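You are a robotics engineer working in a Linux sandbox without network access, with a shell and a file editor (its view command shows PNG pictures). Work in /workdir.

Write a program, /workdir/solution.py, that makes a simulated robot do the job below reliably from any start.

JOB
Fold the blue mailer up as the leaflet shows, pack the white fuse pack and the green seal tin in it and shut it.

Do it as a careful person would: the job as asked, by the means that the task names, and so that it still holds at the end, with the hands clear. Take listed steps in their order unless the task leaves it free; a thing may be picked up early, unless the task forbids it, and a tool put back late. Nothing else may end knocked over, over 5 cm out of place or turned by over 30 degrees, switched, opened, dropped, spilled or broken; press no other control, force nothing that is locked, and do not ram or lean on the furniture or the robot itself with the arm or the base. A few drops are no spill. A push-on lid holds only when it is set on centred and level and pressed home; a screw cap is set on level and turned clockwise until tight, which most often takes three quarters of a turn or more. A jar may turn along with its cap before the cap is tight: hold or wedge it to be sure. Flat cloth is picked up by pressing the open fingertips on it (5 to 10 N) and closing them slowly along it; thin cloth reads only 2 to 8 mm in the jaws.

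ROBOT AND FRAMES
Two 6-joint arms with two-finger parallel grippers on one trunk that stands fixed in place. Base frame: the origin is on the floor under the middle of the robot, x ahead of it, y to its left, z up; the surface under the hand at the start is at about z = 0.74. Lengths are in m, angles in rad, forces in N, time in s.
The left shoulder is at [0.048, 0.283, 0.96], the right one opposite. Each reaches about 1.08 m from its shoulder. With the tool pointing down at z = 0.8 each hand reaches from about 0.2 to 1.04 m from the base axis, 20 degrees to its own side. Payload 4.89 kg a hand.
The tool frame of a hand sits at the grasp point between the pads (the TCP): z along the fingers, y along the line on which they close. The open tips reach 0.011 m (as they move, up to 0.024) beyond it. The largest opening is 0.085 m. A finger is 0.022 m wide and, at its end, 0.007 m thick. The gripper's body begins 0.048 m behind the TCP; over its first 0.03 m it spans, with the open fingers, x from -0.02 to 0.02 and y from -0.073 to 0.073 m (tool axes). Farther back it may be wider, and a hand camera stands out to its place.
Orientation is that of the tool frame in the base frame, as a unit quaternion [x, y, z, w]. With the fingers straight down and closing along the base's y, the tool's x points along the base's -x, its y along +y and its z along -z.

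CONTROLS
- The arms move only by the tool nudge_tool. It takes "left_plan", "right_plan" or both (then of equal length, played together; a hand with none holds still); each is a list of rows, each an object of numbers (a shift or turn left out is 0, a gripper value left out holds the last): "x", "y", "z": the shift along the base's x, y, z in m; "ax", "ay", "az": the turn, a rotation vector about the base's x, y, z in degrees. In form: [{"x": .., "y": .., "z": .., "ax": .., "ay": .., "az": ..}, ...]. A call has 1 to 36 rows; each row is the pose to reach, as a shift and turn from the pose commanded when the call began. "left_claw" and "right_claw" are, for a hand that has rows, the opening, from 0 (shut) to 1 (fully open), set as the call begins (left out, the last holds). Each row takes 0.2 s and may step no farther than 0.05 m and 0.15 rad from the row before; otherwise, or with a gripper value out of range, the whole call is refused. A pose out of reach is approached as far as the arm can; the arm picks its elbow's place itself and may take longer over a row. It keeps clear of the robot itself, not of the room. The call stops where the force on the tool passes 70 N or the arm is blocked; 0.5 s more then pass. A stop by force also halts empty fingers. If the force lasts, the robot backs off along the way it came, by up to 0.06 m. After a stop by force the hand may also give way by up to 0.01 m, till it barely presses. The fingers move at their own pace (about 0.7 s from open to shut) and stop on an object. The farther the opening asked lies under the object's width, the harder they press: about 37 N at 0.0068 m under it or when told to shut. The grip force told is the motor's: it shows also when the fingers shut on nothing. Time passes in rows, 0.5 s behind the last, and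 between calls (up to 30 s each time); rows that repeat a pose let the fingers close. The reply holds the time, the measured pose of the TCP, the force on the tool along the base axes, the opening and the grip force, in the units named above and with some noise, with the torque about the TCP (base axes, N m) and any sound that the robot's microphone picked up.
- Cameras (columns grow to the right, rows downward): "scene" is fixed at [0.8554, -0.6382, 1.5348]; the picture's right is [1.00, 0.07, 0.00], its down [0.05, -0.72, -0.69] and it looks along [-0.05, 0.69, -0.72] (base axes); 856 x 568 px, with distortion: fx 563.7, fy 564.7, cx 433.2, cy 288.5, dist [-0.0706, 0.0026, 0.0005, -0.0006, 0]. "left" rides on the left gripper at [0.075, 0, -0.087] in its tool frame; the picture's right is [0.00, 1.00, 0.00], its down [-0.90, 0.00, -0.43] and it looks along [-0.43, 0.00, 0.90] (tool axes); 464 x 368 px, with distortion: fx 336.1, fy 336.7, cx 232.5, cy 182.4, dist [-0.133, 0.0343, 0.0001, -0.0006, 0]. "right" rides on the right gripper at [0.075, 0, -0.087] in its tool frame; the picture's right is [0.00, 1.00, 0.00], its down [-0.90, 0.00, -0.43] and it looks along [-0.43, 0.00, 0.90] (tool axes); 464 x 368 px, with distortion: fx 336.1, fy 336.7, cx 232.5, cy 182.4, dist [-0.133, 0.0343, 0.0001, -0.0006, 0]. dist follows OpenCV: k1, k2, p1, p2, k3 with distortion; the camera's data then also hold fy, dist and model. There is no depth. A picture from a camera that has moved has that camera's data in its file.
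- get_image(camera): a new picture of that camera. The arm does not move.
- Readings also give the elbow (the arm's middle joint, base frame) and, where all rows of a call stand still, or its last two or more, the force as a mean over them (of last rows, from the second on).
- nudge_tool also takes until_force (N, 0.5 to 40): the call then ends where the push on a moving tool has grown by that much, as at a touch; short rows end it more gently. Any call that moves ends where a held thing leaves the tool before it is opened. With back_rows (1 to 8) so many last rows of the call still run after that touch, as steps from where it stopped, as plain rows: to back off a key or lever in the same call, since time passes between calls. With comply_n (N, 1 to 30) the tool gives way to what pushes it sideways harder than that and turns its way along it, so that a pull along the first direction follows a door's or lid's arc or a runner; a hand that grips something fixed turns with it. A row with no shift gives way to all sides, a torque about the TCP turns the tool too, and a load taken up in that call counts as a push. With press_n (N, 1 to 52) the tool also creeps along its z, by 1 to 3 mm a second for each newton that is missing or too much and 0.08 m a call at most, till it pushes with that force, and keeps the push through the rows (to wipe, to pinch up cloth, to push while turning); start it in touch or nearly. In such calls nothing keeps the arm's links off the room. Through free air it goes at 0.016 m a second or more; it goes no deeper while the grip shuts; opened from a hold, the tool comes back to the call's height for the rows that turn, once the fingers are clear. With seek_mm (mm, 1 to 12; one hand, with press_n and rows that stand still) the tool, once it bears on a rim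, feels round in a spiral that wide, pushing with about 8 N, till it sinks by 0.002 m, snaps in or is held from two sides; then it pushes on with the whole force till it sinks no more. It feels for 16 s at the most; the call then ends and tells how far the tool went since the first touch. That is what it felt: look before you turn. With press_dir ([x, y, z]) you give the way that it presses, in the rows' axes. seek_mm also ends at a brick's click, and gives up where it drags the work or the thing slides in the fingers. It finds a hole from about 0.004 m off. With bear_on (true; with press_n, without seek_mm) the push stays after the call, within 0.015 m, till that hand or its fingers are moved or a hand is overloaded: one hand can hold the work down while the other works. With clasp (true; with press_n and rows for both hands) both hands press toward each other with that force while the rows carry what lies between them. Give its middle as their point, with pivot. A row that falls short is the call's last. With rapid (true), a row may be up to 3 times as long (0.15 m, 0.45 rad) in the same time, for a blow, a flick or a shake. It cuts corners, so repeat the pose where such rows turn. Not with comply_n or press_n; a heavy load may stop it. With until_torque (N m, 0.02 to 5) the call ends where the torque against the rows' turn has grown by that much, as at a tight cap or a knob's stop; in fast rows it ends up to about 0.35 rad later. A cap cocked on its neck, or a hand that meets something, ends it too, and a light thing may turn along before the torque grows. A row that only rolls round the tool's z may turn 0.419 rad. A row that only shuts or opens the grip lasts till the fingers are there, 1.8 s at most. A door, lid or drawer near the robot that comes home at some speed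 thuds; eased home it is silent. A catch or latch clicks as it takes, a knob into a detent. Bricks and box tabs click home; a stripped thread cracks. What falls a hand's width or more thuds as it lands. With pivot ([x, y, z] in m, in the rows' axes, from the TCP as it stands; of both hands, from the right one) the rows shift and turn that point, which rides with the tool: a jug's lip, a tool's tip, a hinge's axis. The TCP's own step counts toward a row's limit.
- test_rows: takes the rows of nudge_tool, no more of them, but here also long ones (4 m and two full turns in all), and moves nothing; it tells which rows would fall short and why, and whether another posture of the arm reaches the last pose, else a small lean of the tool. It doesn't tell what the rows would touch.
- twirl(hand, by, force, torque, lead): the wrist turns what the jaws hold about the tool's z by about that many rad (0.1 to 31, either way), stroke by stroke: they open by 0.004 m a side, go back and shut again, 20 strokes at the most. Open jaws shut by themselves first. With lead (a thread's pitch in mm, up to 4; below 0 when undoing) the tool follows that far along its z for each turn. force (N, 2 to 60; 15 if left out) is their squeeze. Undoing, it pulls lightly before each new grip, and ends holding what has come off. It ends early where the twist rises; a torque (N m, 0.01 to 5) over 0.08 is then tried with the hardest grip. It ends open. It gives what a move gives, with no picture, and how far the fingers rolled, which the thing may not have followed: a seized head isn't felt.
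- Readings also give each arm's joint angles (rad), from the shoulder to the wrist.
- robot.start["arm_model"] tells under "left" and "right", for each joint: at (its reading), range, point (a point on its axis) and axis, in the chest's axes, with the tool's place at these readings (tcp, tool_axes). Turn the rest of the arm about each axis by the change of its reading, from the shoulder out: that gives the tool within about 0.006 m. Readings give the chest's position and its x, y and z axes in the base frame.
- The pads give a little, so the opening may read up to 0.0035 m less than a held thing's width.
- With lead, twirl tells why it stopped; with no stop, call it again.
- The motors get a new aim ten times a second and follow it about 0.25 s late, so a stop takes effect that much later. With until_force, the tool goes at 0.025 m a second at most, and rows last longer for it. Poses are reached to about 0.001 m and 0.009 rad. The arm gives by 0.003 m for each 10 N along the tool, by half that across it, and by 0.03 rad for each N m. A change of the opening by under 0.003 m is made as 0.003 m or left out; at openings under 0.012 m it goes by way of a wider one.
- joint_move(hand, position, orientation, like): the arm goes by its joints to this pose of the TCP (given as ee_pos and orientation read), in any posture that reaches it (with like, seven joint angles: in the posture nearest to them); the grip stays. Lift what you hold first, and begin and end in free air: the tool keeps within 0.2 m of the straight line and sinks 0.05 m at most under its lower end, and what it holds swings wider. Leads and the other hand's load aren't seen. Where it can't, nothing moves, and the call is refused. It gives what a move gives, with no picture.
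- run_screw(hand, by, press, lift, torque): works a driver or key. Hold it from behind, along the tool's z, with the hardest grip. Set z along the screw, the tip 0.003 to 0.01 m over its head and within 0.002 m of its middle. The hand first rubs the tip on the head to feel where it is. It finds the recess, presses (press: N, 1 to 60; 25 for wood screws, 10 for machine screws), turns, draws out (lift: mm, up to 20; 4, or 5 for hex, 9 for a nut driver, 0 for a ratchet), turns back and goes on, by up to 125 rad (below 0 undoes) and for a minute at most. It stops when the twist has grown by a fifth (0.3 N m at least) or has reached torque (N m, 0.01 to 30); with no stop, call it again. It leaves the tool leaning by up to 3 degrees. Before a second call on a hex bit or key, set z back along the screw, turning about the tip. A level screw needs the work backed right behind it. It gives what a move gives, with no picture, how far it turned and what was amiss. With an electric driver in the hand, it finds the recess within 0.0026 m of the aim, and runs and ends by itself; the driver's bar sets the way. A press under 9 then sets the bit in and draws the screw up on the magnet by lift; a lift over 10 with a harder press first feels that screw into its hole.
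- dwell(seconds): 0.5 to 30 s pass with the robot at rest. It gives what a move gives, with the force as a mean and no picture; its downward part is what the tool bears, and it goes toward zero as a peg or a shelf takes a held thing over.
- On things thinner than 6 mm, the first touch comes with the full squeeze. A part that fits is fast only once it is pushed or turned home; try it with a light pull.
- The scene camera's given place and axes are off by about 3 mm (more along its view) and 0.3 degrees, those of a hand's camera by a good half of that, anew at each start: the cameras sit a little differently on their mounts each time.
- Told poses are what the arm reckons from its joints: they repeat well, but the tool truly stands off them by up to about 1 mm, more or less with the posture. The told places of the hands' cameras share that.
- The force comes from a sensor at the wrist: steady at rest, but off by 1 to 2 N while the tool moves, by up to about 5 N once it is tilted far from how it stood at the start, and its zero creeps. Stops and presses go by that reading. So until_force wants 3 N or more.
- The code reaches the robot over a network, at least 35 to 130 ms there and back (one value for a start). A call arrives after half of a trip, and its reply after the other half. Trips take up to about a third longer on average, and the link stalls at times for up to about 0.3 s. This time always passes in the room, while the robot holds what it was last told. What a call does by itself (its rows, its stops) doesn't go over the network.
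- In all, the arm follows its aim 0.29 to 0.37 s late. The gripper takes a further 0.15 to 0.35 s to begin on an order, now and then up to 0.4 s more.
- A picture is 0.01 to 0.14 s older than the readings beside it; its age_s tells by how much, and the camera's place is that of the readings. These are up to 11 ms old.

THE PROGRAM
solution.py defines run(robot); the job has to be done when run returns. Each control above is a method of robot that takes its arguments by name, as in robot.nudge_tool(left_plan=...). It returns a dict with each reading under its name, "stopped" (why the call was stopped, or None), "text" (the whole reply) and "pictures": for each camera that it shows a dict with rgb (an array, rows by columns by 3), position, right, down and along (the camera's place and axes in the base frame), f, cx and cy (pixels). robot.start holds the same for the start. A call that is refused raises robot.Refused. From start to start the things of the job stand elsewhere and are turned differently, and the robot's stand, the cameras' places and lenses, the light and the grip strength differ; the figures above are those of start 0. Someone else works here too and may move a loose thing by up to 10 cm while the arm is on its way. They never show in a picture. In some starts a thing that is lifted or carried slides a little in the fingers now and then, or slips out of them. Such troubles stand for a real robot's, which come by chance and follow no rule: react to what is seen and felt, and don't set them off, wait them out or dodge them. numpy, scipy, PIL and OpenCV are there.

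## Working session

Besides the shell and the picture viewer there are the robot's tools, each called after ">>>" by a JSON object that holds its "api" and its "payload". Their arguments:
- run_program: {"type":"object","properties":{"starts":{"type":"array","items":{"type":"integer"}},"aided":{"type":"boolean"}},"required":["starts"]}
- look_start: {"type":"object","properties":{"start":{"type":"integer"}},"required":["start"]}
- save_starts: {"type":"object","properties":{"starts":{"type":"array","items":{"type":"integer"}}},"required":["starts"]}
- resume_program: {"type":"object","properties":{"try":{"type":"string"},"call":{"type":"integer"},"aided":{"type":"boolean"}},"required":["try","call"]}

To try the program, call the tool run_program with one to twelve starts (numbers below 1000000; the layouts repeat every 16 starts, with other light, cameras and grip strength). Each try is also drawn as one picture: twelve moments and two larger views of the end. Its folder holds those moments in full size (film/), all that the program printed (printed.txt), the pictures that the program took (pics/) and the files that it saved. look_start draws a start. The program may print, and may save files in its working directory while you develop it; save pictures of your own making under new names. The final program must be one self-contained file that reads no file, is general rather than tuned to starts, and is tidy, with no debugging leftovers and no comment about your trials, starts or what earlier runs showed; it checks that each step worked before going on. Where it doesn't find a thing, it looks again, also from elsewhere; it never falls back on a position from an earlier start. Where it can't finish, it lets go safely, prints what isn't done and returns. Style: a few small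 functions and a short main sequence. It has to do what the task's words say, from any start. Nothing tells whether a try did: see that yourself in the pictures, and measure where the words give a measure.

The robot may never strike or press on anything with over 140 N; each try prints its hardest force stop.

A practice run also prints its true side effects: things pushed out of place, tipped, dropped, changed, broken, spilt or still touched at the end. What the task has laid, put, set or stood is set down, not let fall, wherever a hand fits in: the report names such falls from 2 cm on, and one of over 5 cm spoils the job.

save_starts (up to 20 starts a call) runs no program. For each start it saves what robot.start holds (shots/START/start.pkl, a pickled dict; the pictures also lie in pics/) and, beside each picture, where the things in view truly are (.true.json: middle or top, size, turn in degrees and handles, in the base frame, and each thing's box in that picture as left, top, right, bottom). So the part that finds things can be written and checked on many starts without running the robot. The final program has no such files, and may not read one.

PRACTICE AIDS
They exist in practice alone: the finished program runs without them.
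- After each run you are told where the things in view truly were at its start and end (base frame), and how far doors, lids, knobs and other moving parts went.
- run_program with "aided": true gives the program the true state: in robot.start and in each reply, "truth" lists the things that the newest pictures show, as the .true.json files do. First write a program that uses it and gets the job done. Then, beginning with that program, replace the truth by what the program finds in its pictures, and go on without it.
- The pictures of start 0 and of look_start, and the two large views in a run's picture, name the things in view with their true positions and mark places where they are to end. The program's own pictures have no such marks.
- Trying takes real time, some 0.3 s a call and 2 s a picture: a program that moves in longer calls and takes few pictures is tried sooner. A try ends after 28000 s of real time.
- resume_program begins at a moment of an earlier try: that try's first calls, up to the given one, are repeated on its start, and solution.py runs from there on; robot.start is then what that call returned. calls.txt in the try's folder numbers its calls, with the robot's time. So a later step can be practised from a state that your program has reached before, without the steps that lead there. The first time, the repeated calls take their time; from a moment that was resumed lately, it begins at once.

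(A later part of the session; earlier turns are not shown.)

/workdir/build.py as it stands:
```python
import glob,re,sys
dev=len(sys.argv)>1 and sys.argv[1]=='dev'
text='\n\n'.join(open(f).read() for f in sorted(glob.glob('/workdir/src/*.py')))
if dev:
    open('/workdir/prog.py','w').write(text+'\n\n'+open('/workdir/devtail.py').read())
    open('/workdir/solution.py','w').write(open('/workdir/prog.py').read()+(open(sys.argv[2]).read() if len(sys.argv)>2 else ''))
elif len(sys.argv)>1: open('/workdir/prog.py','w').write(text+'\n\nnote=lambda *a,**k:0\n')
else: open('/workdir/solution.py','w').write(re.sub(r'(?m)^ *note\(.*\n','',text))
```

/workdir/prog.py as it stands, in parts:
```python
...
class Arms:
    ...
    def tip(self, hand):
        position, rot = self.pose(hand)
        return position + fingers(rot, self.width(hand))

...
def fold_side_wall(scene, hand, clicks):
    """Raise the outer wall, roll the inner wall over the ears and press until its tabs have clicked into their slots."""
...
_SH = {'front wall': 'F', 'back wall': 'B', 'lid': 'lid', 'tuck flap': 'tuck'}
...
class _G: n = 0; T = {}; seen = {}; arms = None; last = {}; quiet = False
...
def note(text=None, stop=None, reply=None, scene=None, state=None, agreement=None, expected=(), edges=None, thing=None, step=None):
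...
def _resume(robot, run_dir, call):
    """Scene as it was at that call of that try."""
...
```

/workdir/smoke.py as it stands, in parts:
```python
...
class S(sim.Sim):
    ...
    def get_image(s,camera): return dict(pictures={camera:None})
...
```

>>> {"api": "run_program", "payload": {"starts": [18,21,26,27,28,29,30,31], "aided": true}}

```text
start 18: the program ran to its end; ended at 573 s after 296 calls; force stops 0; side effects: none; picture: runs/048_start18/film.png
truly, at the start (base frame, m): blue mailer middle [0.76, 0.046, 0.741], turned -66.0 degrees; white fuse pack middle [0.774, 0.35, 0.749], turned 48.0 degrees; blue mailer inside top [0.764, 0.048, 0.743], turned -66.0 degrees; green seal tin middle [0.8, -0.289, 0.749], turned 148.0 degrees; blue mailer left inner wall middle [0.679, 0.228, 0.741], turned to 0.0 degrees (shut 90.0, open 0.0); blue mailer left wall top middle [0.693, 0.197, 0.741], turned to 0.0 degrees (shut 90.0, open 0.0); blue mailer left back ear middle [0.792, 0.194, 0.741], turned to 0.0 degrees (shut 90.0, open 0.0); blue mailer left outer wall middle [0.707, 0.165, 0.741], turned to -0.0 degrees (shut 90.0, open 0.0); blue mailer left lid wing middle [0.879, 0.221, 0.741], turned to 0.0 degrees (shut 90.0, open 0.0); blue mailer right front ear middle [0.728, -0.101, 0.741], turned to -0.0 degrees (shut 90.0, open 0.0); blue mailer left front ear middle [0.629, 0.121, 0.741], turned to -0.0 degrees (shut 90.0, open 0.0); blue mailer front wall middle [0.678, 0.01, 0.741], turned to 0.0 degrees (shut 90.0, open 0.0); blue mailer right outer wall middle [0.813, -0.072, 0.741], turned to -0.0 degrees (shut 90.0, open 0.0); blue mailer right wall top middle [0.827, -0.104, 0.741], turned to 0.0 degrees (shut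 90.0, open 0.0); blue mailer back wall middle [0.843, 0.084, 0.741], turned to -0.0 degrees (shut 90.0, open 0.0); blue mailer right inner wall middle [0.841, -0.135, 0.741], turned to 0.0 degrees (shut 90.0, open 0.0)
truly, at the end (base frame, m): blue mailer middle [0.658, 0.0, 0.741], turned -91.0 degrees; white fuse pack middle [0.758, 0.399, 0.749], turned 0.0 degrees; blue mailer inside top [0.662, 0.0, 0.743], turned -91.0 degrees; green seal tin middle [0.878, -0.399, 0.749], turned 148.0 degrees; blue mailer right lid wing middle [0.721, -0.111, 0.862], turned to -0.5 degrees (shut 90.0, open 0.0); blue mailer left lid wing middle [0.725, 0.109, 0.862], turned to 0.1 degrees (shut 90.0, open 0.0); blue mailer left inner wall middle [0.66, 0.106, 0.805], turned to 58.9 degrees (shut 90.0, open 0.0); blue mailer left wall top middle [0.661, 0.137, 0.794], turned to 55.2 degrees (shut 90.0, open 0.0); blue mailer tuck flap middle [0.727, -0.001, 0.947], turned to -0.0 degrees (shut 90.0, open 0.0); blue mailer right front ear middle [0.623, -0.093, 0.772], turned to 92.4 degrees (shut 90.0, open 0.0); blue mailer left front ear middle [0.627, 0.096, 0.772], turned to 90.4 degrees (shut 90.0, open 0.0); blue mailer left outer wall middle [0.66, 0.118, 0.766], turned to 51.8 degrees (shut 90.0, open 0.0); blue mailer lid middle [0.723, -0.001, 0.862], turned to -0.2 degrees (shut 90.0, open 0.0); blue mailer right inner wall middle [0.654, -0.199, 0.742], turned to 0.2 degrees (shut 90.0, open 0.0); blue mailer right wall top middle [0.655, -0.164, 0.742], turned to -0.3 degrees (shut 90.0, open 0.0); blue mailer right back ear middle [0.69, -0.094, 0.773], turned to 92.2 degrees (shut 90.0, open 0.0)
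truly, parts that move: blue mailer left inner wall turns from 90 (shut) to 0 (open) degrees: 0 at the start, 0 to 100.5 on the way, 58.9 at the end; blue mailer left wall top turns from 90 (shut) to 0 (open) degrees: 0 at the start, -0.7 to 99.6 on the way, 55.2 at the end; blue mailer left back ear turns from 90 (shut) to 0 (open) degrees: 0 at the start, -36.5 to 157.2 on the way, 91.9 at the end; blue mailer left outer wall turns from 90 (shut) to 0 (open) degrees: -0 at the start, -0 to 90.5 on the way, 51.8 at the end; blue mailer left lid wing turns from 90 (shut) to 0 (open) degrees: 0 at the start, 0 to 0.2 on the way, 0.1 at the end; blue mailer right front ear turns from 90 (shut) to 0 (open) degrees: -0 at the start, -44.8 to 158.7 on the way, 92.4 at the end; blue mailer left front ear turns from 90 (shut) to 0 (open) degrees: -0 at the start, -44.8 to 157.9 on the way, 90.4 at the end; blue mailer front wall turns from 90 (shut) to 0 (open) degrees: 0 at the start, -1 to 151 on the way, 88.9 at the end
Stopped: the left outer wall did not stay in place. Not done: lock the side walls; pack the fuse pack and the seal tin; fold the wings and the tuck flap; shut the lid

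start 21: the program ran to its end; ended at 764 s after 363 calls; force stops 0; side effects: none; picture: runs/048_start21/film.png
truly, at the start (base frame, m): blue mailer middle [0.772, -0.091, 0.741], turned -108.0 degrees; white fuse pack middle [0.659, 0.23, 0.749], turned -142.0 degrees; blue mailer inside top [0.776, -0.092, 0.743], turned -108.0 degrees; green seal tin middle [0.697, -0.495, 0.749], turned 142.0 degrees; blue mailer right inner wall middle [0.711, -0.28, 0.741], turned to 0.0 degrees (shut 90.0, open 0.0); blue mailer right wall top middle [0.722, -0.248, 0.741], turned to 0.0 degrees (shut 90.0, open 0.0); blue mailer right outer wall middle [0.732, -0.215, 0.741], turned to -0.0 degrees (shut 90.0, open 0.0); blue mailer right front ear middle [0.65, -0.179, 0.741], turned to -0.0 degrees (shut 90.0, open 0.0); blue mailer right back ear middle [0.82, -0.234, 0.741], turned to 0.0 degrees (shut 90.0, open 0.0); blue mailer left front ear middle [0.725, 0.052, 0.741], turned to -0.0 degrees (shut 90.0, open 0.0); blue mailer front wall middle [0.686, -0.063, 0.741], turned to 0.0 degrees (shut 90.0, open 0.0); blue mailer right lid wing middle [0.91, -0.251, 0.741], turned to 0.0 degrees (shut 90.0, open 0.0); blue mailer back wall middle [0.858, -0.119, 0.741], turned to -0.0 degrees (shut 90.0, open 0.0); blue mailer left outer wall middle [0.812, 0.033, 0.741], turned to -0.0 degrees (shut 90.0, open 0.0); blue mailer left wall top middle [0.823, 0.066, 0.741], turned to 0.0 degrees (shut 90.0, open 0.0); blue mailer left inner wall middle [0.833, 0.099, 0.741], turned to 0.0 degrees (shut 90.0, open 0.0)
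truly, at the end (base frame, m): blue mailer right wall top middle [0.712, -0.098, 0.805], turned to 88.4 degrees (shut 90.0, open 0.0); blue mailer left wall top middle [0.712, 0.092, 0.805], turned to 88.3 degrees (shut 90.0, open 0.0); blue mailer right lid wing middle [0.712, -0.09, 0.779], turned to 89.1 degrees (shut 90.0, open 0.0); blue mailer right outer wall middle [0.711, -0.101, 0.773], turned to 89.6 degrees (shut 90.0, open 0.0); blue mailer left lid wing middle [0.713, 0.084, 0.779], turned to 89.1 degrees (shut 90.0, open 0.0); blue mailer left outer wall middle [0.712, 0.096, 0.773], turned to 89.6 degrees (shut 90.0, open 0.0); blue mailer right inner wall middle [0.712, -0.094, 0.774], turned to 90.9 degrees (shut 90.0, open 0.0); blue mailer left inner wall middle [0.712, 0.088, 0.774], turned to 91.0 degrees (shut 90.0, open 0.0); blue mailer lid middle [0.712, -0.003, 0.802], turned to 91.2 degrees (shut 90.0, open 0.0); blue mailer front wall middle [0.652, -0.003, 0.773], turned to 89.3 degrees (shut 90.0, open 0.0); blue mailer tuck flap middle [0.655, -0.003, 0.772], turned to 88.4 degrees (shut 90.0, open 0.0); blue mailer back wall middle [0.77, -0.003, 0.773], turned to 91.1 degrees (shut 90.0, open 0.0)
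truly, parts that move: blue mailer right inner wall turns from 90 (shut) to 0 (open) degrees: 0 at the start, 0 to 99.1 on the way, 90.9 at the end; blue mailer right wall top turns from 90 (shut) to 0 (open) degrees: 0 at the start, -0.6 to 99.4 on the way, 88.4 at the end; blue mailer right outer wall turns from 90 (shut) to 0 (open) degrees: -0 at the start, -0 to 90.4 on the way, 89.6 at the end; blue mailer right front ear turns from 90 (shut) to 0 (open) degrees: -0 at the start, -40.6 to 156.2 on the way, 89.5 at the end; blue mailer right back ear turns from 90 (shut) to 0 (open) degrees: 0 at the start, -32.8 to 158 on the way, 89.5 at the end; blue mailer left front ear turns from 90 (shut) to 0 (open) degrees: -0 at the start, -40.6 to 157.3 on the way, 89.6 at the end; blue mailer front wall turns from 90 (shut) to 0 (open) degrees: 0 at the start, -0.7 to 150 on the way, 89.3 at the end; blue mailer right lid wing turns from 90 (shut) to 0 (open) degrees: 0 at the start, -8 to 149.7 on the way, 89.1 at the end
The mailer is folded, packed and shut.

start 26: the program ran to its end; ended at 819 s after 407 calls; force stops 2, the hardest at 70 N; side effects: none; picture: runs/048_start26/film.png
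truly, at the start (base frame, m): blue mailer middle [0.772, -0.047, 0.741], turned -142.0 degrees; white fuse pack middle [0.913, 0.344, 0.749], turned 168.0 degrees; blue mailer inside top [0.774, -0.05, 0.743], turned -142.0 degrees; green seal tin middle [0.653, -0.33, 0.749], turned -129.0 degrees; blue mailer left front ear middle [0.812, 0.098, 0.741], turned to -0.0 degrees (shut 90.0, open 0.0); blue mailer right inner wall middle [0.614, -0.169, 0.741], turned to 0.0 degrees (shut 90.0, open 0.0); blue mailer right wall top middle [0.641, -0.148, 0.741], turned to -0.0 degrees (shut 90.0, open 0.0); blue mailer right back ear middle [0.731, -0.192, 0.741], turned to 0.0 degrees (shut 90.0, open 0.0); blue mailer right outer wall middle [0.669, -0.127, 0.741], turned to -0.0 degrees (shut 90.0, open 0.0); blue mailer right lid wing middle [0.795, -0.257, 0.741], turned to 0.0 degrees (shut 90.0, open 0.0); blue mailer front wall middle [0.716, 0.024, 0.741], turned to 0.0 degrees (shut 90.0, open 0.0); blue mailer right front ear middle [0.621, -0.051, 0.741], turned to -0.0 degrees (shut 90.0, open 0.0); blue mailer left outer wall middle [0.874, 0.033, 0.741], turned to -0.0 degrees (shut 90.0, open 0.0); blue mailer left wall top middle [0.902, 0.055, 0.741], turned to 0.0 degrees (shut 90.0, open 0.0); blue mailer left inner wall middle [0.929, 0.076, 0.741], turned to 0.0 degrees (shut 90.0, open 0.0); blue mailer back wall middle [0.827, -0.118, 0.741], turned to -0.0 degrees (shut 90.0, open 0.0)
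truly, at the end (base frame, m): blue mailer right wall top middle [0.712, -0.097, 0.804], turned to 90.5 degrees (shut 90.0, open 0.0); blue mailer left wall top middle [0.716, 0.094, 0.804], turned to 91.2 degrees (shut 90.0, open 0.0); blue mailer right lid wing middle [0.713, -0.089, 0.779], turned to 89.0 degrees (shut 90.0, open 0.0); blue mailer right outer wall middle [0.712, -0.1, 0.773], turned to 89.6 degrees (shut 90.0, open 0.0); blue mailer left lid wing middle [0.716, 0.086, 0.779], turned to 89.0 degrees (shut 90.0, open 0.0); blue mailer left outer wall middle [0.716, 0.097, 0.773], turned to 89.6 degrees (shut 90.0, open 0.0); blue mailer right inner wall middle [0.713, -0.093, 0.773], turned to 88.8 degrees (shut 90.0, open 0.0); blue mailer left inner wall middle [0.716, 0.09, 0.773], turned to 88.2 degrees (shut 90.0, open 0.0); blue mailer lid middle [0.714, -0.001, 0.802], turned to 91.1 degrees (shut 90.0, open 0.0); blue mailer front wall middle [0.655, 0.0, 0.773], turned to 89.3 degrees (shut 90.0, open 0.0); blue mailer tuck flap middle [0.658, 0.0, 0.772], turned to 88.4 degrees (shut 90.0, open 0.0); blue mailer back wall middle [0.772, -0.002, 0.773], turned to 91.1 degrees (shut 90.0, open 0.0)
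truly, parts that move: blue mailer left front ear turns from 90 (shut) to 0 (open) degrees: -0 at the start, -41.5 to 156.5 on the way, 89.5 at the end; blue mailer right inner wall turns from 90 (shut) to 0 (open) degrees: 0 at the start, -0.1 to 109.5 on the way, 88.8 at the end; blue mailer right wall top turns from 90 (shut) to 0 (open) degrees: -0 at the start, -0.6 to 99.5 on the way, 90.5 at the end; blue mailer right back ear turns from 90 (shut) to 0 (open) degrees: 0 at the start, -38.4 to 158.6 on the way, 89.5 at the end; blue mailer right outer wall turns from 90 (shut) to 0 (open) degrees: -0 at the start, -0 to 90.4 on the way, 89.6 at the end; blue mailer right lid wing turns from 90 (shut) to 0 (open) degrees: 0 at the start, -7.9 to 149.1 on the way, 89 at the end; blue mailer front wall turns from 90 (shut) to 0 (open) degrees: 0 at the start, -0.9 to 150.2 on the way, 89.3 at the end; blue mailer right front ear turns from 90 (shut) to 0 (open) degrees: -0 at the start, -41.5 to 156.1 on the way, 89.5 at the end
Backing off: stopped in row 6 (right hand): the force on the tool passed its limit at 70 N (the readings are from after the stop); the commanded pose is now the measured one
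Backing off: stopped in row 8 (right hand): the force on the tool passed its limit at 70 N (the readings are from after the stop); the commanded pose is now the measured one
The mailer is folded, packed and shut.

start 27: the program ran to its end; ended at 752 s after 362 calls; force stops 0; side effects: none; picture: runs/048_start27/film.png
truly, at the start (base frame, m): blue mailer middle [0.745, 0.027, 0.741], turned -107.0 degrees; white fuse pack middle [0.696, 0.272, 0.749], turned 47.0 degrees; blue mailer inside top [0.748, 0.025, 0.743], turned -107.0 degrees; green seal tin middle [0.741, -0.287, 0.749], turned 43.0 degrees; blue mailer left front ear middle [0.694, 0.168, 0.741], turned to -0.0 degrees (shut 90.0, open 0.0); blue mailer right inner wall middle [0.687, -0.164, 0.741], turned to 0.0 degrees (shut 90.0, open 0.0); blue mailer right front ear middle [0.624, -0.064, 0.741], turned to -0.0 degrees (shut 90.0, open 0.0); blue mailer right wall top middle [0.697, -0.131, 0.741], turned to 0.0 degrees (shut 90.0, open 0.0); blue mailer right outer wall middle [0.707, -0.098, 0.741], turned to -0.0 degrees (shut 90.0, open 0.0); blue mailer left inner wall middle [0.802, 0.217, 0.741], turned to 0.0 degrees (shut 90.0, open 0.0); blue mailer left wall top middle [0.792, 0.184, 0.741], turned to 0.0 degrees (shut 90.0, open 0.0); blue mailer front wall middle [0.658, 0.053, 0.741], turned to 0.0 degrees (shut 90.0, open 0.0); blue mailer left outer wall middle [0.782, 0.151, 0.741], turned to -0.0 degrees (shut 90.0, open 0.0); blue mailer right back ear middle [0.795, -0.115, 0.741], turned to 0.0 degrees (shut 90.0, open 0.0); blue mailer left back ear middle [0.865, 0.117, 0.741], turned to 0.0 degrees (shut 90.0, open 0.0); blue mailer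 back wall middle [0.831, 0.0, 0.741], turned to -0.0 degrees (shut 90.0, open 0.0)
truly, at the end (base frame, m): blue mailer left wall top middle [0.711, 0.096, 0.805], turned to 87.2 degrees (shut 90.0, open 0.0); blue mailer right wall top middle [0.718, -0.094, 0.805], turned to 87.3 degrees (shut 90.0, open 0.0); blue mailer left lid wing middle [0.712, 0.088, 0.779], turned to 89.1 degrees (shut 90.0, open 0.0); blue mailer left outer wall middle [0.711, 0.099, 0.773], turned to 89.6 degrees (shut 90.0, open 0.0); blue mailer left inner wall middle [0.712, 0.092, 0.774], turned to 92.2 degrees (shut 90.0, open 0.0); blue mailer right lid wing middle [0.718, -0.087, 0.779], turned to 89.1 degrees (shut 90.0, open 0.0); blue mailer right outer wall middle [0.718, -0.098, 0.773], turned to 89.6 degrees (shut 90.0, open 0.0); blue mailer right inner wall middle [0.718, -0.091, 0.774], turned to 92.1 degrees (shut 90.0, open 0.0); blue mailer lid middle [0.715, 0.001, 0.802], turned to 91.1 degrees (shut 90.0, open 0.0); blue mailer front wall middle [0.655, -0.001, 0.773], turned to 89.2 degrees (shut 90.0, open 0.0); blue mailer tuck flap middle [0.658, -0.001, 0.772], turned to 88.5 degrees (shut 90.0, open 0.0); blue mailer back wall middle [0.773, 0.003, 0.773], turned to 91.2 degrees (shut 90.0, open 0.0)
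truly, parts that move: blue mailer left front ear turns from 90 (shut) to 0 (open) degrees: -0 at the start, -37.6 to 156.5 on the way, 89.5 at the end; blue mailer right inner wall turns from 90 (shut) to 0 (open) degrees: 0 at the start, 0 to 108.1 on the way, 92.1 at the end; blue mailer right front ear turns from 90 (shut) to 0 (open) degrees: -0 at the start, -37.6 to 157 on the way, 89.5 at the end; blue mailer right wall top turns from 90 (shut) to 0 (open) degrees: 0 at the start, 0 to 99.5 on the way, 87.3 at the end; blue mailer right outer wall turns from 90 (shut) to 0 (open) degrees: -0 at the start, -0 to 90.4 on the way, 89.6 at the end; blue mailer left inner wall turns from 90 (shut) to 0 (open) degrees: 0 at the start, 0 to 108.8 on the way, 92.2 at the end; blue mailer left wall top turns from 90 (shut) to 0 (open) degrees: 0 at the start, 0 to 99.4 on the way, 87.2 at the end; blue mailer front wall turns from 90 (shut) to 0 (open) degrees: 0 at the start, -0.9 to 149.2 on the way, 89.2 at the end
The mailer is folded, packed and shut.

start 28: the program ran to its end; ended at 744 s after 352 calls; force stops 0; side effects: none; picture: runs/048_start28/film.png
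truly, at the start (base frame, m): blue mailer middle [0.732, 0.022, 0.741], turned -105.0 degrees; white fuse pack middle [0.683, 0.366, 0.749], turned 163.0 degrees; blue mailer inside top [0.736, 0.021, 0.743], turned -105.0 degrees; green seal tin middle [0.833, -0.379, 0.749], turned 125.0 degrees; blue mailer left front ear middle [0.676, 0.162, 0.741], turned to -0.0 degrees (shut 90.0, open 0.0); blue mailer right inner wall middle [0.681, -0.17, 0.741], turned to 0.0 degrees (shut 90.0, open 0.0); blue mailer right wall top middle [0.69, -0.137, 0.741], turned to 0.0 degrees (shut 90.0, open 0.0); blue mailer front wall middle [0.644, 0.045, 0.741], turned to 0.0 degrees (shut 90.0, open 0.0); blue mailer right outer wall middle [0.699, -0.103, 0.741], turned to -0.0 degrees (shut 90.0, open 0.0); blue mailer right back ear middle [0.787, -0.117, 0.741], turned to 0.0 degrees (shut 90.0, open 0.0); blue mailer left outer wall middle [0.765, 0.148, 0.741], turned to -0.0 degrees (shut 90.0, open 0.0); blue mailer right front ear middle [0.615, -0.072, 0.741], turned to -0.0 degrees (shut 90.0, open 0.0); blue mailer left wall top middle [0.773, 0.182, 0.741], turned to 0.0 degrees (shut 90.0, open 0.0); blue mailer left inner wall middle [0.782, 0.215, 0.741], turned to 0.0 degrees (shut 90.0, open 0.0); blue mailer right lid wing middle [0.878, -0.13, 0.741], turned to 0.0 degrees (shut 90.0, open 0.0); blue mailer left back ear middle [0.849, 0.117, 0.741], turned to 0.0 degrees (shut 90.0, open 0.0)
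truly, at the end (base frame, m): blue mailer left wall top middle [0.711, 0.095, 0.805], turned to 88.1 degrees (shut 90.0, open 0.0); blue mailer right wall top middle [0.715, -0.095, 0.804], turned to 91.1 degrees (shut 90.0, open 0.0); blue mailer right lid wing middle [0.716, -0.088, 0.779], turned to 89.0 degrees (shut 90.0, open 0.0); blue mailer left lid wing middle [0.712, 0.087, 0.779], turned to 89.1 degrees (shut 90.0, open 0.0); blue mailer right outer wall middle [0.715, -0.099, 0.773], turned to 89.6 degrees (shut 90.0, open 0.0); blue mailer left outer wall middle [0.711, 0.098, 0.773], turned to 89.6 degrees (shut 90.0, open 0.0); blue mailer left inner wall middle [0.711, 0.091, 0.774], turned to 91.3 degrees (shut 90.0, open 0.0); blue mailer right inner wall middle [0.715, -0.092, 0.773], turned to 88.3 degrees (shut 90.0, open 0.0); blue mailer lid middle [0.714, 0.0, 0.802], turned to 91.1 degrees (shut 90.0, open 0.0); blue mailer front wall middle [0.654, -0.001, 0.773], turned to 89.2 degrees (shut 90.0, open 0.0); blue mailer tuck flap middle [0.657, -0.001, 0.772], turned to 88.5 degrees (shut 90.0, open 0.0); blue mailer back wall middle [0.772, 0.001, 0.773], turned to 91.1 degrees (shut 90.0, open 0.0)
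truly, parts that move: blue mailer left front ear turns from 90 (shut) to 0 (open) degrees: -0 at the start, -43.8 to 156.5 on the way, 89.5 at the end; blue mailer right inner wall turns from 90 (shut) to 0 (open) degrees: 0 at the start, 0 to 109.9 on the way, 88.3 at the end; blue mailer right wall top turns from 90 (shut) to 0 (open) degrees: 0 at the start, 0 to 99.4 on the way, 91.1 at the end; blue mailer front wall turns from 90 (shut) to 0 (open) degrees: 0 at the start, -0.7 to 150.8 on the way, 89.2 at the end; blue mailer right outer wall turns from 90 (shut) to 0 (open) degrees: -0 at the start, -0 to 90.4 on the way, 89.6 at the end; blue mailer right back ear turns from 90 (shut) to 0 (open) degrees: 0 at the start, -33.9 to 158.6 on the way, 89.5 at the end; blue mailer left outer wall turns from 90 (shut) to 0 (open) degrees: -0 at the start, -0 to 90.4 on the way, 89.6 at the end; blue mailer right front ear turns from 90 (shut) to 0 (open) degrees: -0 at the start, -43.8 to 157.8 on the way, 89.5 at the end
The mailer is folded, packed and shut.

start 29: the program ran to its end; ended at 709 s after 351 calls; force stops 0; side effects: none; picture: runs/048_start29/film.png
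truly, at the start (base frame, m): blue mailer middle [0.75, -0.007, 0.741], turned -93.0 degrees; white fuse pack middle [0.749, 0.314, 0.749], turned 180.0 degrees; blue mailer inside top [0.754, -0.007, 0.743], turned -93.0 degrees; green seal tin middle [0.734, -0.315, 0.749], turned -176.0 degrees; blue mailer right inner wall middle [0.74, -0.206, 0.741], turned to 0.0 degrees (shut 90.0, open 0.0); blue mailer right wall top middle [0.741, -0.171, 0.741], turned to 0.0 degrees (shut 90.0, open 0.0); blue mailer right outer wall middle [0.743, -0.137, 0.741], turned to -0.0 degrees (shut 90.0, open 0.0); blue mailer right front ear middle [0.655, -0.123, 0.741], turned to -0.0 degrees (shut 90.0, open 0.0); blue mailer right back ear middle [0.833, -0.133, 0.741], turned to 0.0 degrees (shut 90.0, open 0.0); blue mailer right lid wing middle [0.924, -0.127, 0.741], turned to 0.0 degrees (shut 90.0, open 0.0); blue mailer front wall middle [0.66, -0.002, 0.741], turned to 0.0 degrees (shut 90.0, open 0.0); blue mailer back wall middle [0.841, -0.012, 0.741], turned to -0.0 degrees (shut 90.0, open 0.0); blue mailer left front ear middle [0.668, 0.119, 0.741], turned to -0.0 degrees (shut 90.0, open 0.0); blue mailer lid middle [0.93, -0.017, 0.741], turned to -0.0 degrees (shut 90.0, open 0.0); blue mailer left inner wall middle [0.761, 0.192, 0.741], turned to 0.0 degrees (shut 90.0, open 0.0); blue mailer left wall top middle [0.759, 0.158, 0.741], turned to 0.0 degrees (shut 90.0, open 0.0)
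truly, at the end (base frame, m): blue mailer right wall top middle [0.715, -0.096, 0.805], turned to 87.2 degrees (shut 90.0, open 0.0); blue mailer left wall top middle [0.719, 0.094, 0.805], turned to 89.9 degrees (shut 90.0, open 0.0); blue mailer right lid wing middle [0.716, -0.088, 0.779], turned to 89.1 degrees (shut 90.0, open 0.0); blue mailer left lid wing middle [0.719, 0.086, 0.779], turned to 89.1 degrees (shut 90.0, open 0.0); blue mailer right outer wall middle [0.715, -0.099, 0.773], turned to 89.6 degrees (shut 90.0, open 0.0); blue mailer left outer wall middle [0.719, 0.098, 0.773], turned to 89.6 degrees (shut 90.0, open 0.0); blue mailer right inner wall middle [0.715, -0.092, 0.774], turned to 92.1 degrees (shut 90.0, open 0.0); blue mailer left inner wall middle [0.719, 0.09, 0.774], turned to 89.4 degrees (shut 90.0, open 0.0); blue mailer lid middle [0.717, -0.001, 0.802], turned to 91.2 degrees (shut 90.0, open 0.0); blue mailer front wall middle [0.658, 0.0, 0.773], turned to 89.3 degrees (shut 90.0, open 0.0); blue mailer tuck flap middle [0.661, 0.0, 0.772], turned to 88.4 degrees (shut 90.0, open 0.0); blue mailer back wall middle [0.775, -0.002, 0.773], turned to 91.1 degrees (shut 90.0, open 0.0)
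truly, parts that move: blue mailer right inner wall turns from 90 (shut) to 0 (open) degrees: 0 at the start, 0 to 107.8 on the way, 92.1 at the end; blue mailer right wall top turns from 90 (shut) to 0 (open) degrees: 0 at the start, -0.6 to 99.2 on the way, 87.2 at the end; blue mailer right outer wall turns from 90 (shut) to 0 (open) degrees: -0 at the start, -0 to 90.4 on the way, 89.6 at the end; blue mailer right front ear turns from 90 (shut) to 0 (open) degrees: -0 at the start, -45.7 to 156.6 on the way, 89.5 at the end; blue mailer right back ear turns from 90 (shut) to 0 (open) degrees: 0 at the start, -31.1 to 158.6 on the way, 89.5 at the end; blue mailer right lid wing turns from 90 (shut) to 0 (open) degrees: 0 at the start, -7.8 to 148.2 on the way, 89.1 at the end; blue mailer front wall turns from 90 (shut) to 0 (open) degrees: 0 at the start, -1.1 to 151.3 on the way, 89.3 at the end; blue mailer back wall turns from 90 (shut) to 0 (open) degrees: -0 at the start, -0.8 to 147.7 on the way, 91.1 at the end
The mailer is folded, packed and shut.

start 30: the program ran to its end; ended at 752 s after 359 calls; force stops 0; side effects: none; picture: runs/048_start30/film.png
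truly, at the start (base frame, m): blue mailer middle [0.791, -0.071, 0.741], turned 27.0 degrees; white fuse pack middle [0.986, 0.371, 0.749], turned -4.0 degrees; blue mailer inside top [0.789, -0.068, 0.743], turned 27.0 degrees; green seal tin middle [0.72, -0.294, 0.749], turned 106.0 degrees; blue mailer tuck flap middle [0.669, 0.164, 0.741], turned to -0.0 degrees (shut 90.0, open 0.0); blue mailer left lid wing middle [0.61, 0.038, 0.741], turned to 0.0 degrees (shut 90.0, open 0.0); blue mailer left front ear middle [0.724, -0.206, 0.741], turned to -0.0 degrees (shut 90.0, open 0.0); blue mailer left inner wall middle [0.614, -0.163, 0.741], turned to 0.0 degrees (shut 90.0, open 0.0); blue mailer left wall top middle [0.644, -0.147, 0.741], turned to -0.0 degrees (shut 90.0, open 0.0); blue mailer lid middle [0.708, 0.088, 0.741], turned to -0.0 degrees (shut 90.0, open 0.0); blue mailer left outer wall middle [0.675, -0.131, 0.741], turned to -0.0 degrees (shut 90.0, open 0.0); blue mailer left back ear middle [0.642, -0.048, 0.741], turned to 0.0 degrees (shut 90.0, open 0.0); blue mailer front wall middle [0.832, -0.152, 0.741], turned to 0.0 degrees (shut 90.0, open 0.0); blue mailer back wall middle [0.749, 0.009, 0.741], turned to -0.0 degrees (shut 90.0, open 0.0); blue mailer right lid wing middle [0.806, 0.139, 0.741], turned to 0.0 degrees (shut 90.0, open 0.0)
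truly, at the end (base frame, m): blue mailer left wall top middle [0.712, 0.095, 0.805], turned to 88.4 degrees (shut 90.0, open 0.0); blue mailer right wall top middle [0.716, -0.095, 0.805], turned to 88.3 degrees (shut 90.0, open 0.0); blue mailer left lid wing middle [0.713, 0.087, 0.779], turned to 89.1 degrees (shut 90.0, open 0.0); blue mailer right lid wing middle [0.717, -0.087, 0.779], turned to 89.1 degrees (shut 90.0, open 0.0); blue mailer left outer wall middle [0.712, 0.098, 0.773], turned to 89.6 degrees (shut 90.0, open 0.0); blue mailer right outer wall middle [0.717, -0.099, 0.773], turned to 89.6 degrees (shut 90.0, open 0.0); blue mailer left inner wall middle [0.712, 0.091, 0.774], turned to 91.0 degrees (shut 90.0, open 0.0); blue mailer right inner wall middle [0.716, -0.092, 0.774], turned to 91.1 degrees (shut 90.0, open 0.0); blue mailer lid middle [0.715, 0.0, 0.802], turned to 91.3 degrees (shut 90.0, open 0.0); blue mailer front wall middle [0.655, -0.002, 0.773], turned to 89.4 degrees (shut 90.0, open 0.0); blue mailer tuck flap middle [0.658, -0.002, 0.772], turned to 88.2 degrees (shut 90.0, open 0.0); blue mailer back wall middle [0.773, 0.001, 0.773], turned to 90.9 degrees (shut 90.0, open 0.0)
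truly, parts that move: blue mailer tuck flap turns from 90 (shut) to 0 (open) degrees: -0 at the start, -0 to 117.8 on the way, 88.2 at the end; blue mailer left lid wing turns from 90 (shut) to 0 (open) degrees: 0 at the start, 0 to 150.7 on the way, 89.1 at the end; blue mailer left front ear turns from 90 (shut) to 0 (open) degrees: -0 at the start, -41.3 to 157 on the way, 89.5 at the end; blue mailer left inner wall turns from 90 (shut) to 0 (open) degrees: 0 at the start, 0 to 109.5 on the way, 91 at the end; blue mailer left wall top turns from 90 (shut) to 0 (open) degrees: -0 at the start, -0 to 99.4 on the way, 88.4 at the end; blue mailer lid turns from 90 (shut) to 0 (open) degrees: -0 at the start, -10.3 to 91.4 on the way, 91.3 at the end; blue mailer left outer wall turns from 90 (shut) to 0 (open) degrees: -0 at the start, -0 to 90.4 on the way, 89.6 at the end; blue mailer left back ear turns from 90 (shut) to 0 (open) degrees: 0 at the start, -35 to 156.7 on the way, 89.5 at the end
The mailer is folded, packed and shut.

start 31: the program ran to its end; ended at 755 s after 352 calls; force stops 0; side effects: none; picture: runs/048_start31/film.png
truly, at the start (base frame, m): blue mailer middle [0.719, 0.039, 0.741], turned -97.0 degrees; white fuse pack middle [0.934, 0.32, 0.749], turned 29.0 degrees; blue mailer inside top [0.723, 0.039, 0.743], turned -97.0 degrees; green seal tin middle [0.795, -0.352, 0.749], turned 110.0 degrees; blue mailer left inner wall middle [0.742, 0.237, 0.741], turned to 0.0 degrees (shut 90.0, open 0.0); blue mailer left wall top middle [0.738, 0.203, 0.741], turned to 0.0 degrees (shut 90.0, open 0.0); blue mailer left front ear middle [0.644, 0.17, 0.741], turned to -0.0 degrees (shut 90.0, open 0.0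); blue mailer left outer wall middle [0.734, 0.169, 0.741], turned to -0.0 degrees (shut 90.0, open 0.0); blue mailer left back ear middle [0.821, 0.15, 0.741], turned to 0.0 degrees (shut 90.0, open 0.0); blue mailer front wall middle [0.629, 0.05, 0.741], turned to 0.0 degrees (shut 90.0, open 0.0); blue mailer left lid wing middle [0.91, 0.129, 0.741], turned to 0.0 degrees (shut 90.0, open 0.0); blue mailer back wall middle [0.809, 0.029, 0.741], turned to -0.0 degrees (shut 90.0, open 0.0)
truly, at the end (base frame, m): blue mailer left wall top middle [0.712, 0.096, 0.804], turned to 91.0 degrees (shut 90.0, open 0.0); blue mailer right wall top middle [0.718, -0.094, 0.805], turned to 87.7 degrees (shut 90.0, open 0.0); blue mailer left lid wing middle [0.713, 0.089, 0.779], turned to 89.0 degrees (shut 90.0, open 0.0); blue mailer left outer wall middle [0.712, 0.1, 0.773], turned to 89.6 degrees (shut 90.0, open 0.0); blue mailer right lid wing middle [0.718, -0.086, 0.779], turned to 89.1 degrees (shut 90.0, open 0.0); blue mailer left inner wall middle [0.712, 0.093, 0.773], turned to 88.3 degrees (shut 90.0, open 0.0); blue mailer right outer wall middle [0.718, -0.097, 0.773], turned to 89.6 degrees (shut 90.0, open 0.0); blue mailer right inner wall middle [0.718, -0.09, 0.774], turned to 91.7 degrees (shut 90.0, open 0.0); blue mailer lid middle [0.715, 0.001, 0.802], turned to 91.2 degrees (shut 90.0, open 0.0); blue mailer front wall middle [0.656, -0.001, 0.773], turned to 89.3 degrees (shut 90.0, open 0.0); blue mailer tuck flap middle [0.659, -0.001, 0.772], turned to 88.3 degrees (shut 90.0, open 0.0); blue mailer back wall middle [0.773, 0.003, 0.773], turned to 91.0 degrees (shut 90.0, open 0.0)
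truly, parts that move: blue mailer left inner wall turns from 90 (shut) to 0 (open) degrees: 0 at the start, 0 to 108.4 on the way, 88.3 at the end; blue mailer left wall top turns from 90 (shut) to 0 (open) degrees: 0 at the start, 0 to 99.4 on the way, 91 at the end; blue mailer left front ear turns from 90 (shut) to 0 (open) degrees: -0 at the start, -46.1 to 156.5 on the way, 89.5 at the end; blue mailer left outer wall turns from 90 (shut) to 0 (open) degrees: -0 at the start, -0 to 90.4 on the way, 89.6 at the end; blue mailer left back ear turns from 90 (shut) to 0 (open) degrees: 0 at the start, -34.5 to 156.2 on the way, 89.5 at the end; blue mailer front wall turns from 90 (shut) to 0 (open) degrees: 0 at the start, -0.9 to 151.4 on the way, 89.3 at the end; blue mailer left lid wing turns from 90 (shut) to 0 (open) degrees: 0 at the start, 0 to 150.9 on the way, 89 at the end; blue mailer back wall turns from 90 (shut) to 0 (open) degrees: -0 at the start, -0.7 to 148.5 on the way, 91 at the end
The mailer is folded, packed and shut.
```

```bash
cd /workdir && rm -rf old/src_048 && cp -r src old/src_048; sed -n '/STEP 2/,$p' runs/048_start18/log.txt | cut -c1-150; echo; grep -E -B1 -A2 "passed its limit" runs/048_start26/log.txt | grep -v PRINT | cut -c1-130
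```

```text
104 STEP 2 turn the ears in
113    over l[-4  2 20]w0 r[-1 -1  2]w0
119    over l[-2  2 20]w0 r[1 0 3]w0
128 LOC [660.6   1.2 -88.6] err [ 1.6  0.2 -0.6] ag 0.96 Rfe=88(93) Rbe=91(92) F=83 B=81   t=262.5
136    over l[-1  2 -1]w0 r[-4 -2 20]w0
142    over l[1 2 0]w0 r[-2  1 19]w0
151 LOC [660.3   0.6 -88.2] err [ 1.3 -0.4 -0.2] ag 0.96 Lfe=91(92) Lbe=93(92) F=83 B=80   t=319.6
172 LOC [660.    0.1 -88.1] err [ 0.  -0.9 -0.1] ag 0.96 F=90 B=88   t=360.1
172 STEP 3 lock the side walls
183 LOC [657.   -0.5 -90.7] err [ 1.  -1.5  0.3] ag 0.96    t=374.6
194    STOP stopped in row 3 (left hand): the held thing left the tool; the commanded pose is now the measured one l[0 0 1]w55 r[-1 -2  3]w0 []
197    STOP stopped in row 2 (left hand): the held thing left the tool; the commanded pose is now the measured one l[-1  1  1]w38 r[-1 -1  2]w0 []
199    STOP stopped in row 1 (left hand): the held thing left the tool; the commanded pose is now the measured one l[0 1 1]w29 r[ 0 -1  3]w0 []
209    pressed l[-3  2 16]w0 r[-2  0 23]w0
212    pressed l[-6  3 21]w0 r[-1  0 22]w0
215    pressed l[-5  0 23]w0 r[ 0  0 22]w0
222 LOC [658.4   0.3 -91.4] err [ 1.4 -0.7 -0.4] ag 0.96 Lo=63(51) Lt=99(58) Li=99(50) F=89 B=87   t=440.6
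240    STOP stopped in row 1 (left hand): the held thing left the tool; the commanded pose is now the measured one l[ 0 -2  4]w27 r[0 0 3]w0 []
245    pressed l[-3  1 17]w0 r[-3 -2 21]w0
248    pressed l[-4  0 20]w0 r[-3 -2 20]w0
251    pressed l[-3  0 21]w0 r[ 0 -1 20]w0
258 LOC [659.6  -0.2 -91.6] err [ 1.6 -1.2 -0.6] ag 0.96 Lo=63(52) Lt=105(57) Li=92(59) F=89 B=87   t=503.0
277    STOP stopped in row 2 (left hand): the held thing left the tool; the commanded pose is now the measured one l[ 1  0 -1]w25 r[ 1 -1  3]w0 []
281    pressed l[-4 -1 16]w0 r[ 1  0 19]w0
284    pressed l[-4  0 19]w0 r[ 1  0 19]w0
287    pressed l[-4  1 20]w0 r[ 2 -1 19]w0
294 LOC [659.3  -0.6 -91.5] err [ 1.3 -0.6 -0.5] ag 0.96 Lo=63(52) Lt=106(55) Li=91(59) F=88 B=87   t=568.0
296 PRINT Stopped: the left outer wall did not stay in place. Not done: lock the side walls; pack the fuse pack and the seal tin; fold the wings and t

38 STEP 1 raise the front and back walls
44    STOP stopped in row 6 (right hand): the force on the tool passed its limit at 70 N (the readings are from after the l[0 1 5]
53 LOC [ 765.5  -30.6 -141.8] err [ 0.5 -0.6  0.2] ag 0.99    t=78.6
59    STOP stopped in row 8 (right hand): the force on the tool passed its limit at 70 N (the readings are from after the l[-2  1 
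68 LOC [ 748.4    1.9 -141.9] err [ 0.4 -0.1  0.1] ag 0.99    t=104.3
78 LOC [ 721.7   40.6 -142.9] err [ 0.7 -0.4  0.1] ag 0.99    t=118.9
```

```bash
cd /workdir && cat > snip.py <<'E'

def angles(robot, tag, cams=('scene', 'left')):
    _G.seen = {}
    for c in cams: robot.get_image(camera=c)
    m = _G.seen.get('blue mailer'); t = {_SH[k[12:]]: v['now'] for k, v in _G.seen.items() if 'now' in v}
    note(text=f"{tag} {m and (m['centre'][:2], m['yaw'])} " + ' '.join(f"{k}={t[k]:.0f}" for k in ('Lo', 'Lt', 'Li', 'Lfe', 'Lbe', 'F', 'B') if k in t))

def run(robot):
    scene = _resume(robot, '048_start18', 183); arms = scene.arms
    move = arms.move
    def spy(paths, **k):
        r = move(paths, **k)
        if 'left' in paths and arms.tip('left')[2] < 75 and arms.tip('left')[0] > -110: angles(robot, str(arms.tip('left')))
        return r
    arms.move = spy
    fold_side_wall(scene, 'left', 2)
E
python3 build.py dev snip.py
```

```text
(no output)
```

>>> {"api": "resume_program", "payload": {"try": "048_start18", "call": 183, "aided": true}}

```text
start 18: the program ran to its end; ended at 438 s after 66 calls; force stops 0; side effects: none; picture: runs/049_start18/film.png
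truly, at the start (base frame, m): blue mailer middle [0.76, 0.046, 0.741], turned -66.0 degrees; white fuse pack middle [0.774, 0.35, 0.749], turned 48.0 degrees; blue mailer inside top [0.764, 0.048, 0.743], turned -66.0 degrees; green seal tin middle [0.8, -0.289, 0.749], turned 148.0 degrees; blue mailer left inner wall middle [0.679, 0.228, 0.741], turned to 0.0 degrees (shut 90.0, open 0.0); blue mailer left wall top middle [0.693, 0.197, 0.741], turned to 0.0 degrees (shut 90.0, open 0.0); blue mailer left back ear middle [0.792, 0.194, 0.741], turned to 0.0 degrees (shut 90.0, open 0.0); blue mailer left outer wall middle [0.707, 0.165, 0.741], turned to -0.0 degrees (shut 90.0, open 0.0); blue mailer left lid wing middle [0.879, 0.221, 0.741], turned to 0.0 degrees (shut 90.0, open 0.0); blue mailer right front ear middle [0.728, -0.101, 0.741], turned to -0.0 degrees (shut 90.0, open 0.0); blue mailer left front ear middle [0.629, 0.121, 0.741], turned to -0.0 degrees (shut 90.0, open 0.0); blue mailer front wall middle [0.678, 0.01, 0.741], turned to 0.0 degrees (shut 90.0, open 0.0); blue mailer right outer wall middle [0.813, -0.072, 0.741], turned to -0.0 degrees (shut 90.0, open 0.0); blue mailer right wall top middle [0.827, -0.104, 0.741], turned to 0.0 degrees (shut 90.0, open 0.0); blue mailer back wall middle [0.843, 0.084, 0.741], turned to -0.0 degrees (shut 90.0, open 0.0); blue mailer right inner wall middle [0.841, -0.135, 0.741], turned to 0.0 degrees (shut 90.0, open 0.0)
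truly, at the end (base frame, m): blue mailer middle [0.657, 0.001, 0.741], turned -91.0 degrees; blue mailer inside top [0.661, 0.001, 0.743], turned -91.0 degrees; green seal tin middle [0.878, -0.399, 0.749], turned 148.0 degrees; blue mailer lid middle [0.721, 0.0, 0.862], turned to -0.2 degrees (shut 90.0, open 0.0); blue mailer right lid wing middle [0.719, -0.11, 0.863], turned to -0.6 degrees (shut 90.0, open 0.0); blue mailer tuck flap middle [0.724, 0.0, 0.947], turned to -0.0 degrees (shut 90.0, open 0.0); blue mailer right front ear middle [0.622, -0.092, 0.772], turned to 92.5 degrees (shut 90.0, open 0.0); blue mailer front wall middle [0.598, 0.002, 0.773], turned to 89.3 degrees (shut 90.0, open 0.0); blue mailer right back ear middle [0.689, -0.093, 0.773], turned to 92.4 degrees (shut 90.0, open 0.0); blue mailer back wall middle [0.717, 0.0, 0.773], turned to 87.9 degrees (shut 90.0, open 0.0); blue mailer right outer wall middle [0.655, -0.129, 0.742], turned to 0.1 degrees (shut 90.0, open 0.0); blue mailer left inner wall middle [0.659, 0.107, 0.806], turned to 56.7 degrees (shut 90.0, open 0.0); blue mailer left lid wing middle [0.723, 0.11, 0.863], turned to 0.1 degrees (shut 90.0, open 0.0); blue mailer left front ear middle [0.626, 0.096, 0.772], turned to 90.6 degrees (shut 90.0, open 0.0); blue mailer left back ear middle [0.693, 0.095, 0.773], turned to 91.0 degrees (shut 90.0, open 0.0); blue mailer right wall top middle [0.654, -0.164, 0.742], turned to -0.3 degrees (shut 90.0, open 0.0)
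truly, parts that move: blue mailer left inner wall turns from 90 (shut) to 0 (open) degrees: 0 at the start, 0 to 97.2 on the way, 56.7 at the end; blue mailer left wall top turns from 90 (shut) to 0 (open) degrees: 0 at the start, -0.7 to 99.5 on the way, 54.7 at the end; blue mailer left back ear turns from 90 (shut) to 0 (open) degrees: 0 at the start, -36.5 to 157.2 on the way, 91 at the end; blue mailer left outer wall turns from 90 (shut) to 0 (open) degrees: -0 at the start, -0 to 90.4 on the way, 51.6 at the end; blue mailer left lid wing turns from 90 (shut) to 0 (open) degrees: 0 at the start, 0 to 0.2 on the way, 0.1 at the end; blue mailer right front ear turns from 90 (shut) to 0 (open) degrees: -0 at the start, -44.8 to 158.7 on the way, 92.5 at the end; blue mailer left front ear turns from 90 (shut) to 0 (open) degrees: -0 at the start, -44.8 to 157.9 on the way, 90.6 at the end; blue mailer front wall turns from 90 (shut) to 0 (open) degrees: 0 at the start, -1 to 151 on the way, 89.3 at the end
```

```bash
cd /workdir && grep -v "PRINT {" runs/049_start18/log.txt | cut -c1-150
```

```text
195    [-71.6 -10.   53.1] ([0.657, 0.001], -91.0) Lo=90 Lt=72 Li=13 Lfe=92 Lbe=92 F=89 B=88 l[0 1 2]w66 r[-2 -2 20]w0
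198    [-74.1 -10.   38.3] ([0.657, 0.001], -91.0) Lo=90 Lt=99 Li=10 Lfe=92 Lbe=92 F=89 B=88 l[1 1 2]w55 r[-2 -2 20]w0
199    STOP stopped in row 2 (left hand): the held thing left the tool; the commanded pose is now the measured one l[0 0 1]w44 r[ 0 -1  4]w0 []
202    [-79.1 -10.   29.5] ([0.657, 0.001], -91.0) Lo=90 Lt=99 Li=30 Lfe=92 Lbe=91 F=89 B=88 l[-1  2  4]w44 r[-1 -4 19]w0
205    [-81.5 -10.   21.1] ([0.657, 0.001], -91.0) Lo=90 Lt=100 Li=43 Lfe=91 Lbe=91 F=89 B=88 l[-1  3  5]w38 r[-1 -4 19]w0
208    [-85.  -10.   13.8] ([0.657, 0.001], -91.0) Lo=90 Lt=99 Li=56 Lfe=91 Lbe=91 F=89 B=88 l[0 6 6]w30 r[-2 -4 20]w0
211    [-89.  -10.   12.2] ([0.657, 0.001], -91.0) Lo=90 Lt=99 Li=61 Lfe=90 Lbe=90 F=89 B=88 l[2 0 8]w26 r[-1 -4 20]w0
214    [-93.  -10.   12.2] ([0.657, 0.001], -91.0) Lo=89 Lt=90 Li=74 Lfe=90 Lbe=90 F=89 B=88 l[ 3 -5  7]w23 r[-2 -3 20]w0
217    [-95.  -10.   11.8] ([0.657, 0.001], -91.0) Lo=89 Lt=83 Li=84 Lfe=90 Lbe=89 F=89 B=88 l[ 1 -7  8]w21 r[-1 -3 20]w0
220    [-95.  -10.    7.8] ([0.657, 0.001], -91.0) Lo=89 Lt=83 Li=85 Lfe=90 Lbe=89 F=89 B=88 l[ 1 -6 14]w20 r[-1 -3 19]w0
223    [-95. -10.   8.] ([0.657, 0.001], -91.0) Lo=89 Lt=74 Li=97 Lfe=90 Lbe=90 F=89 B=88 l[0 0 0]w25 r[-1 -3 20]w0
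228    [-92. -10.  72.] ([0.657, 0.001], -91.0) Lo=89 Lt=75 Li=97 Lfe=90 Lbe=90 F=89 B=88 l[0 0 0]w0 r[-1 -3 20]w0
231    [-92.  -10.   58.5] ([0.657, 0.001], -91.0) Lo=63 Lt=58 Li=59 Lfe=89 Lbe=90 F=89 B=88 l[-2  2 14]w0 r[ 0 -3 19]w0
231    pressed l[-2  2 14]w0 r[ 0 -3 19]w0
235    [-92. -30.  72.] ([0.657, 0.001], -91.0) Lo=52 Lt=58 Li=57 Lfe=90 Lbe=90 F=89 B=88 l[ 1  0 -1]w0 r[-1 -3 20]w0
238    [-92. -30.  57.] ([0.657, 0.001], -91.0) Lo=52 Lt=56 Li=64 Lfe=90 Lbe=90 F=89 B=88 l[-5  1 19]w0 r[ 0 -2 19]w0
238    pressed l[-5  1 19]w0 r[ 0 -2 19]w0
242    [-92.   0.  72.] ([0.657, 0.001], -91.0) Lo=52 Lt=57 Li=57 Lfe=90 Lbe=90 F=89 B=88 l[ 0  0 -1]w0 r[-1 -3 20]w0
245    [-92.   0.  56.] ([0.658, 0.001], -91.0) Lo=52 Lt=55 Li=65 Lfe=90 Lbe=91 F=89 B=88 l[-5  0 20]w0 r[ 0 -2 19]w0
245    pressed l[-5  0 20]w0 r[ 0 -2 19]w0
```

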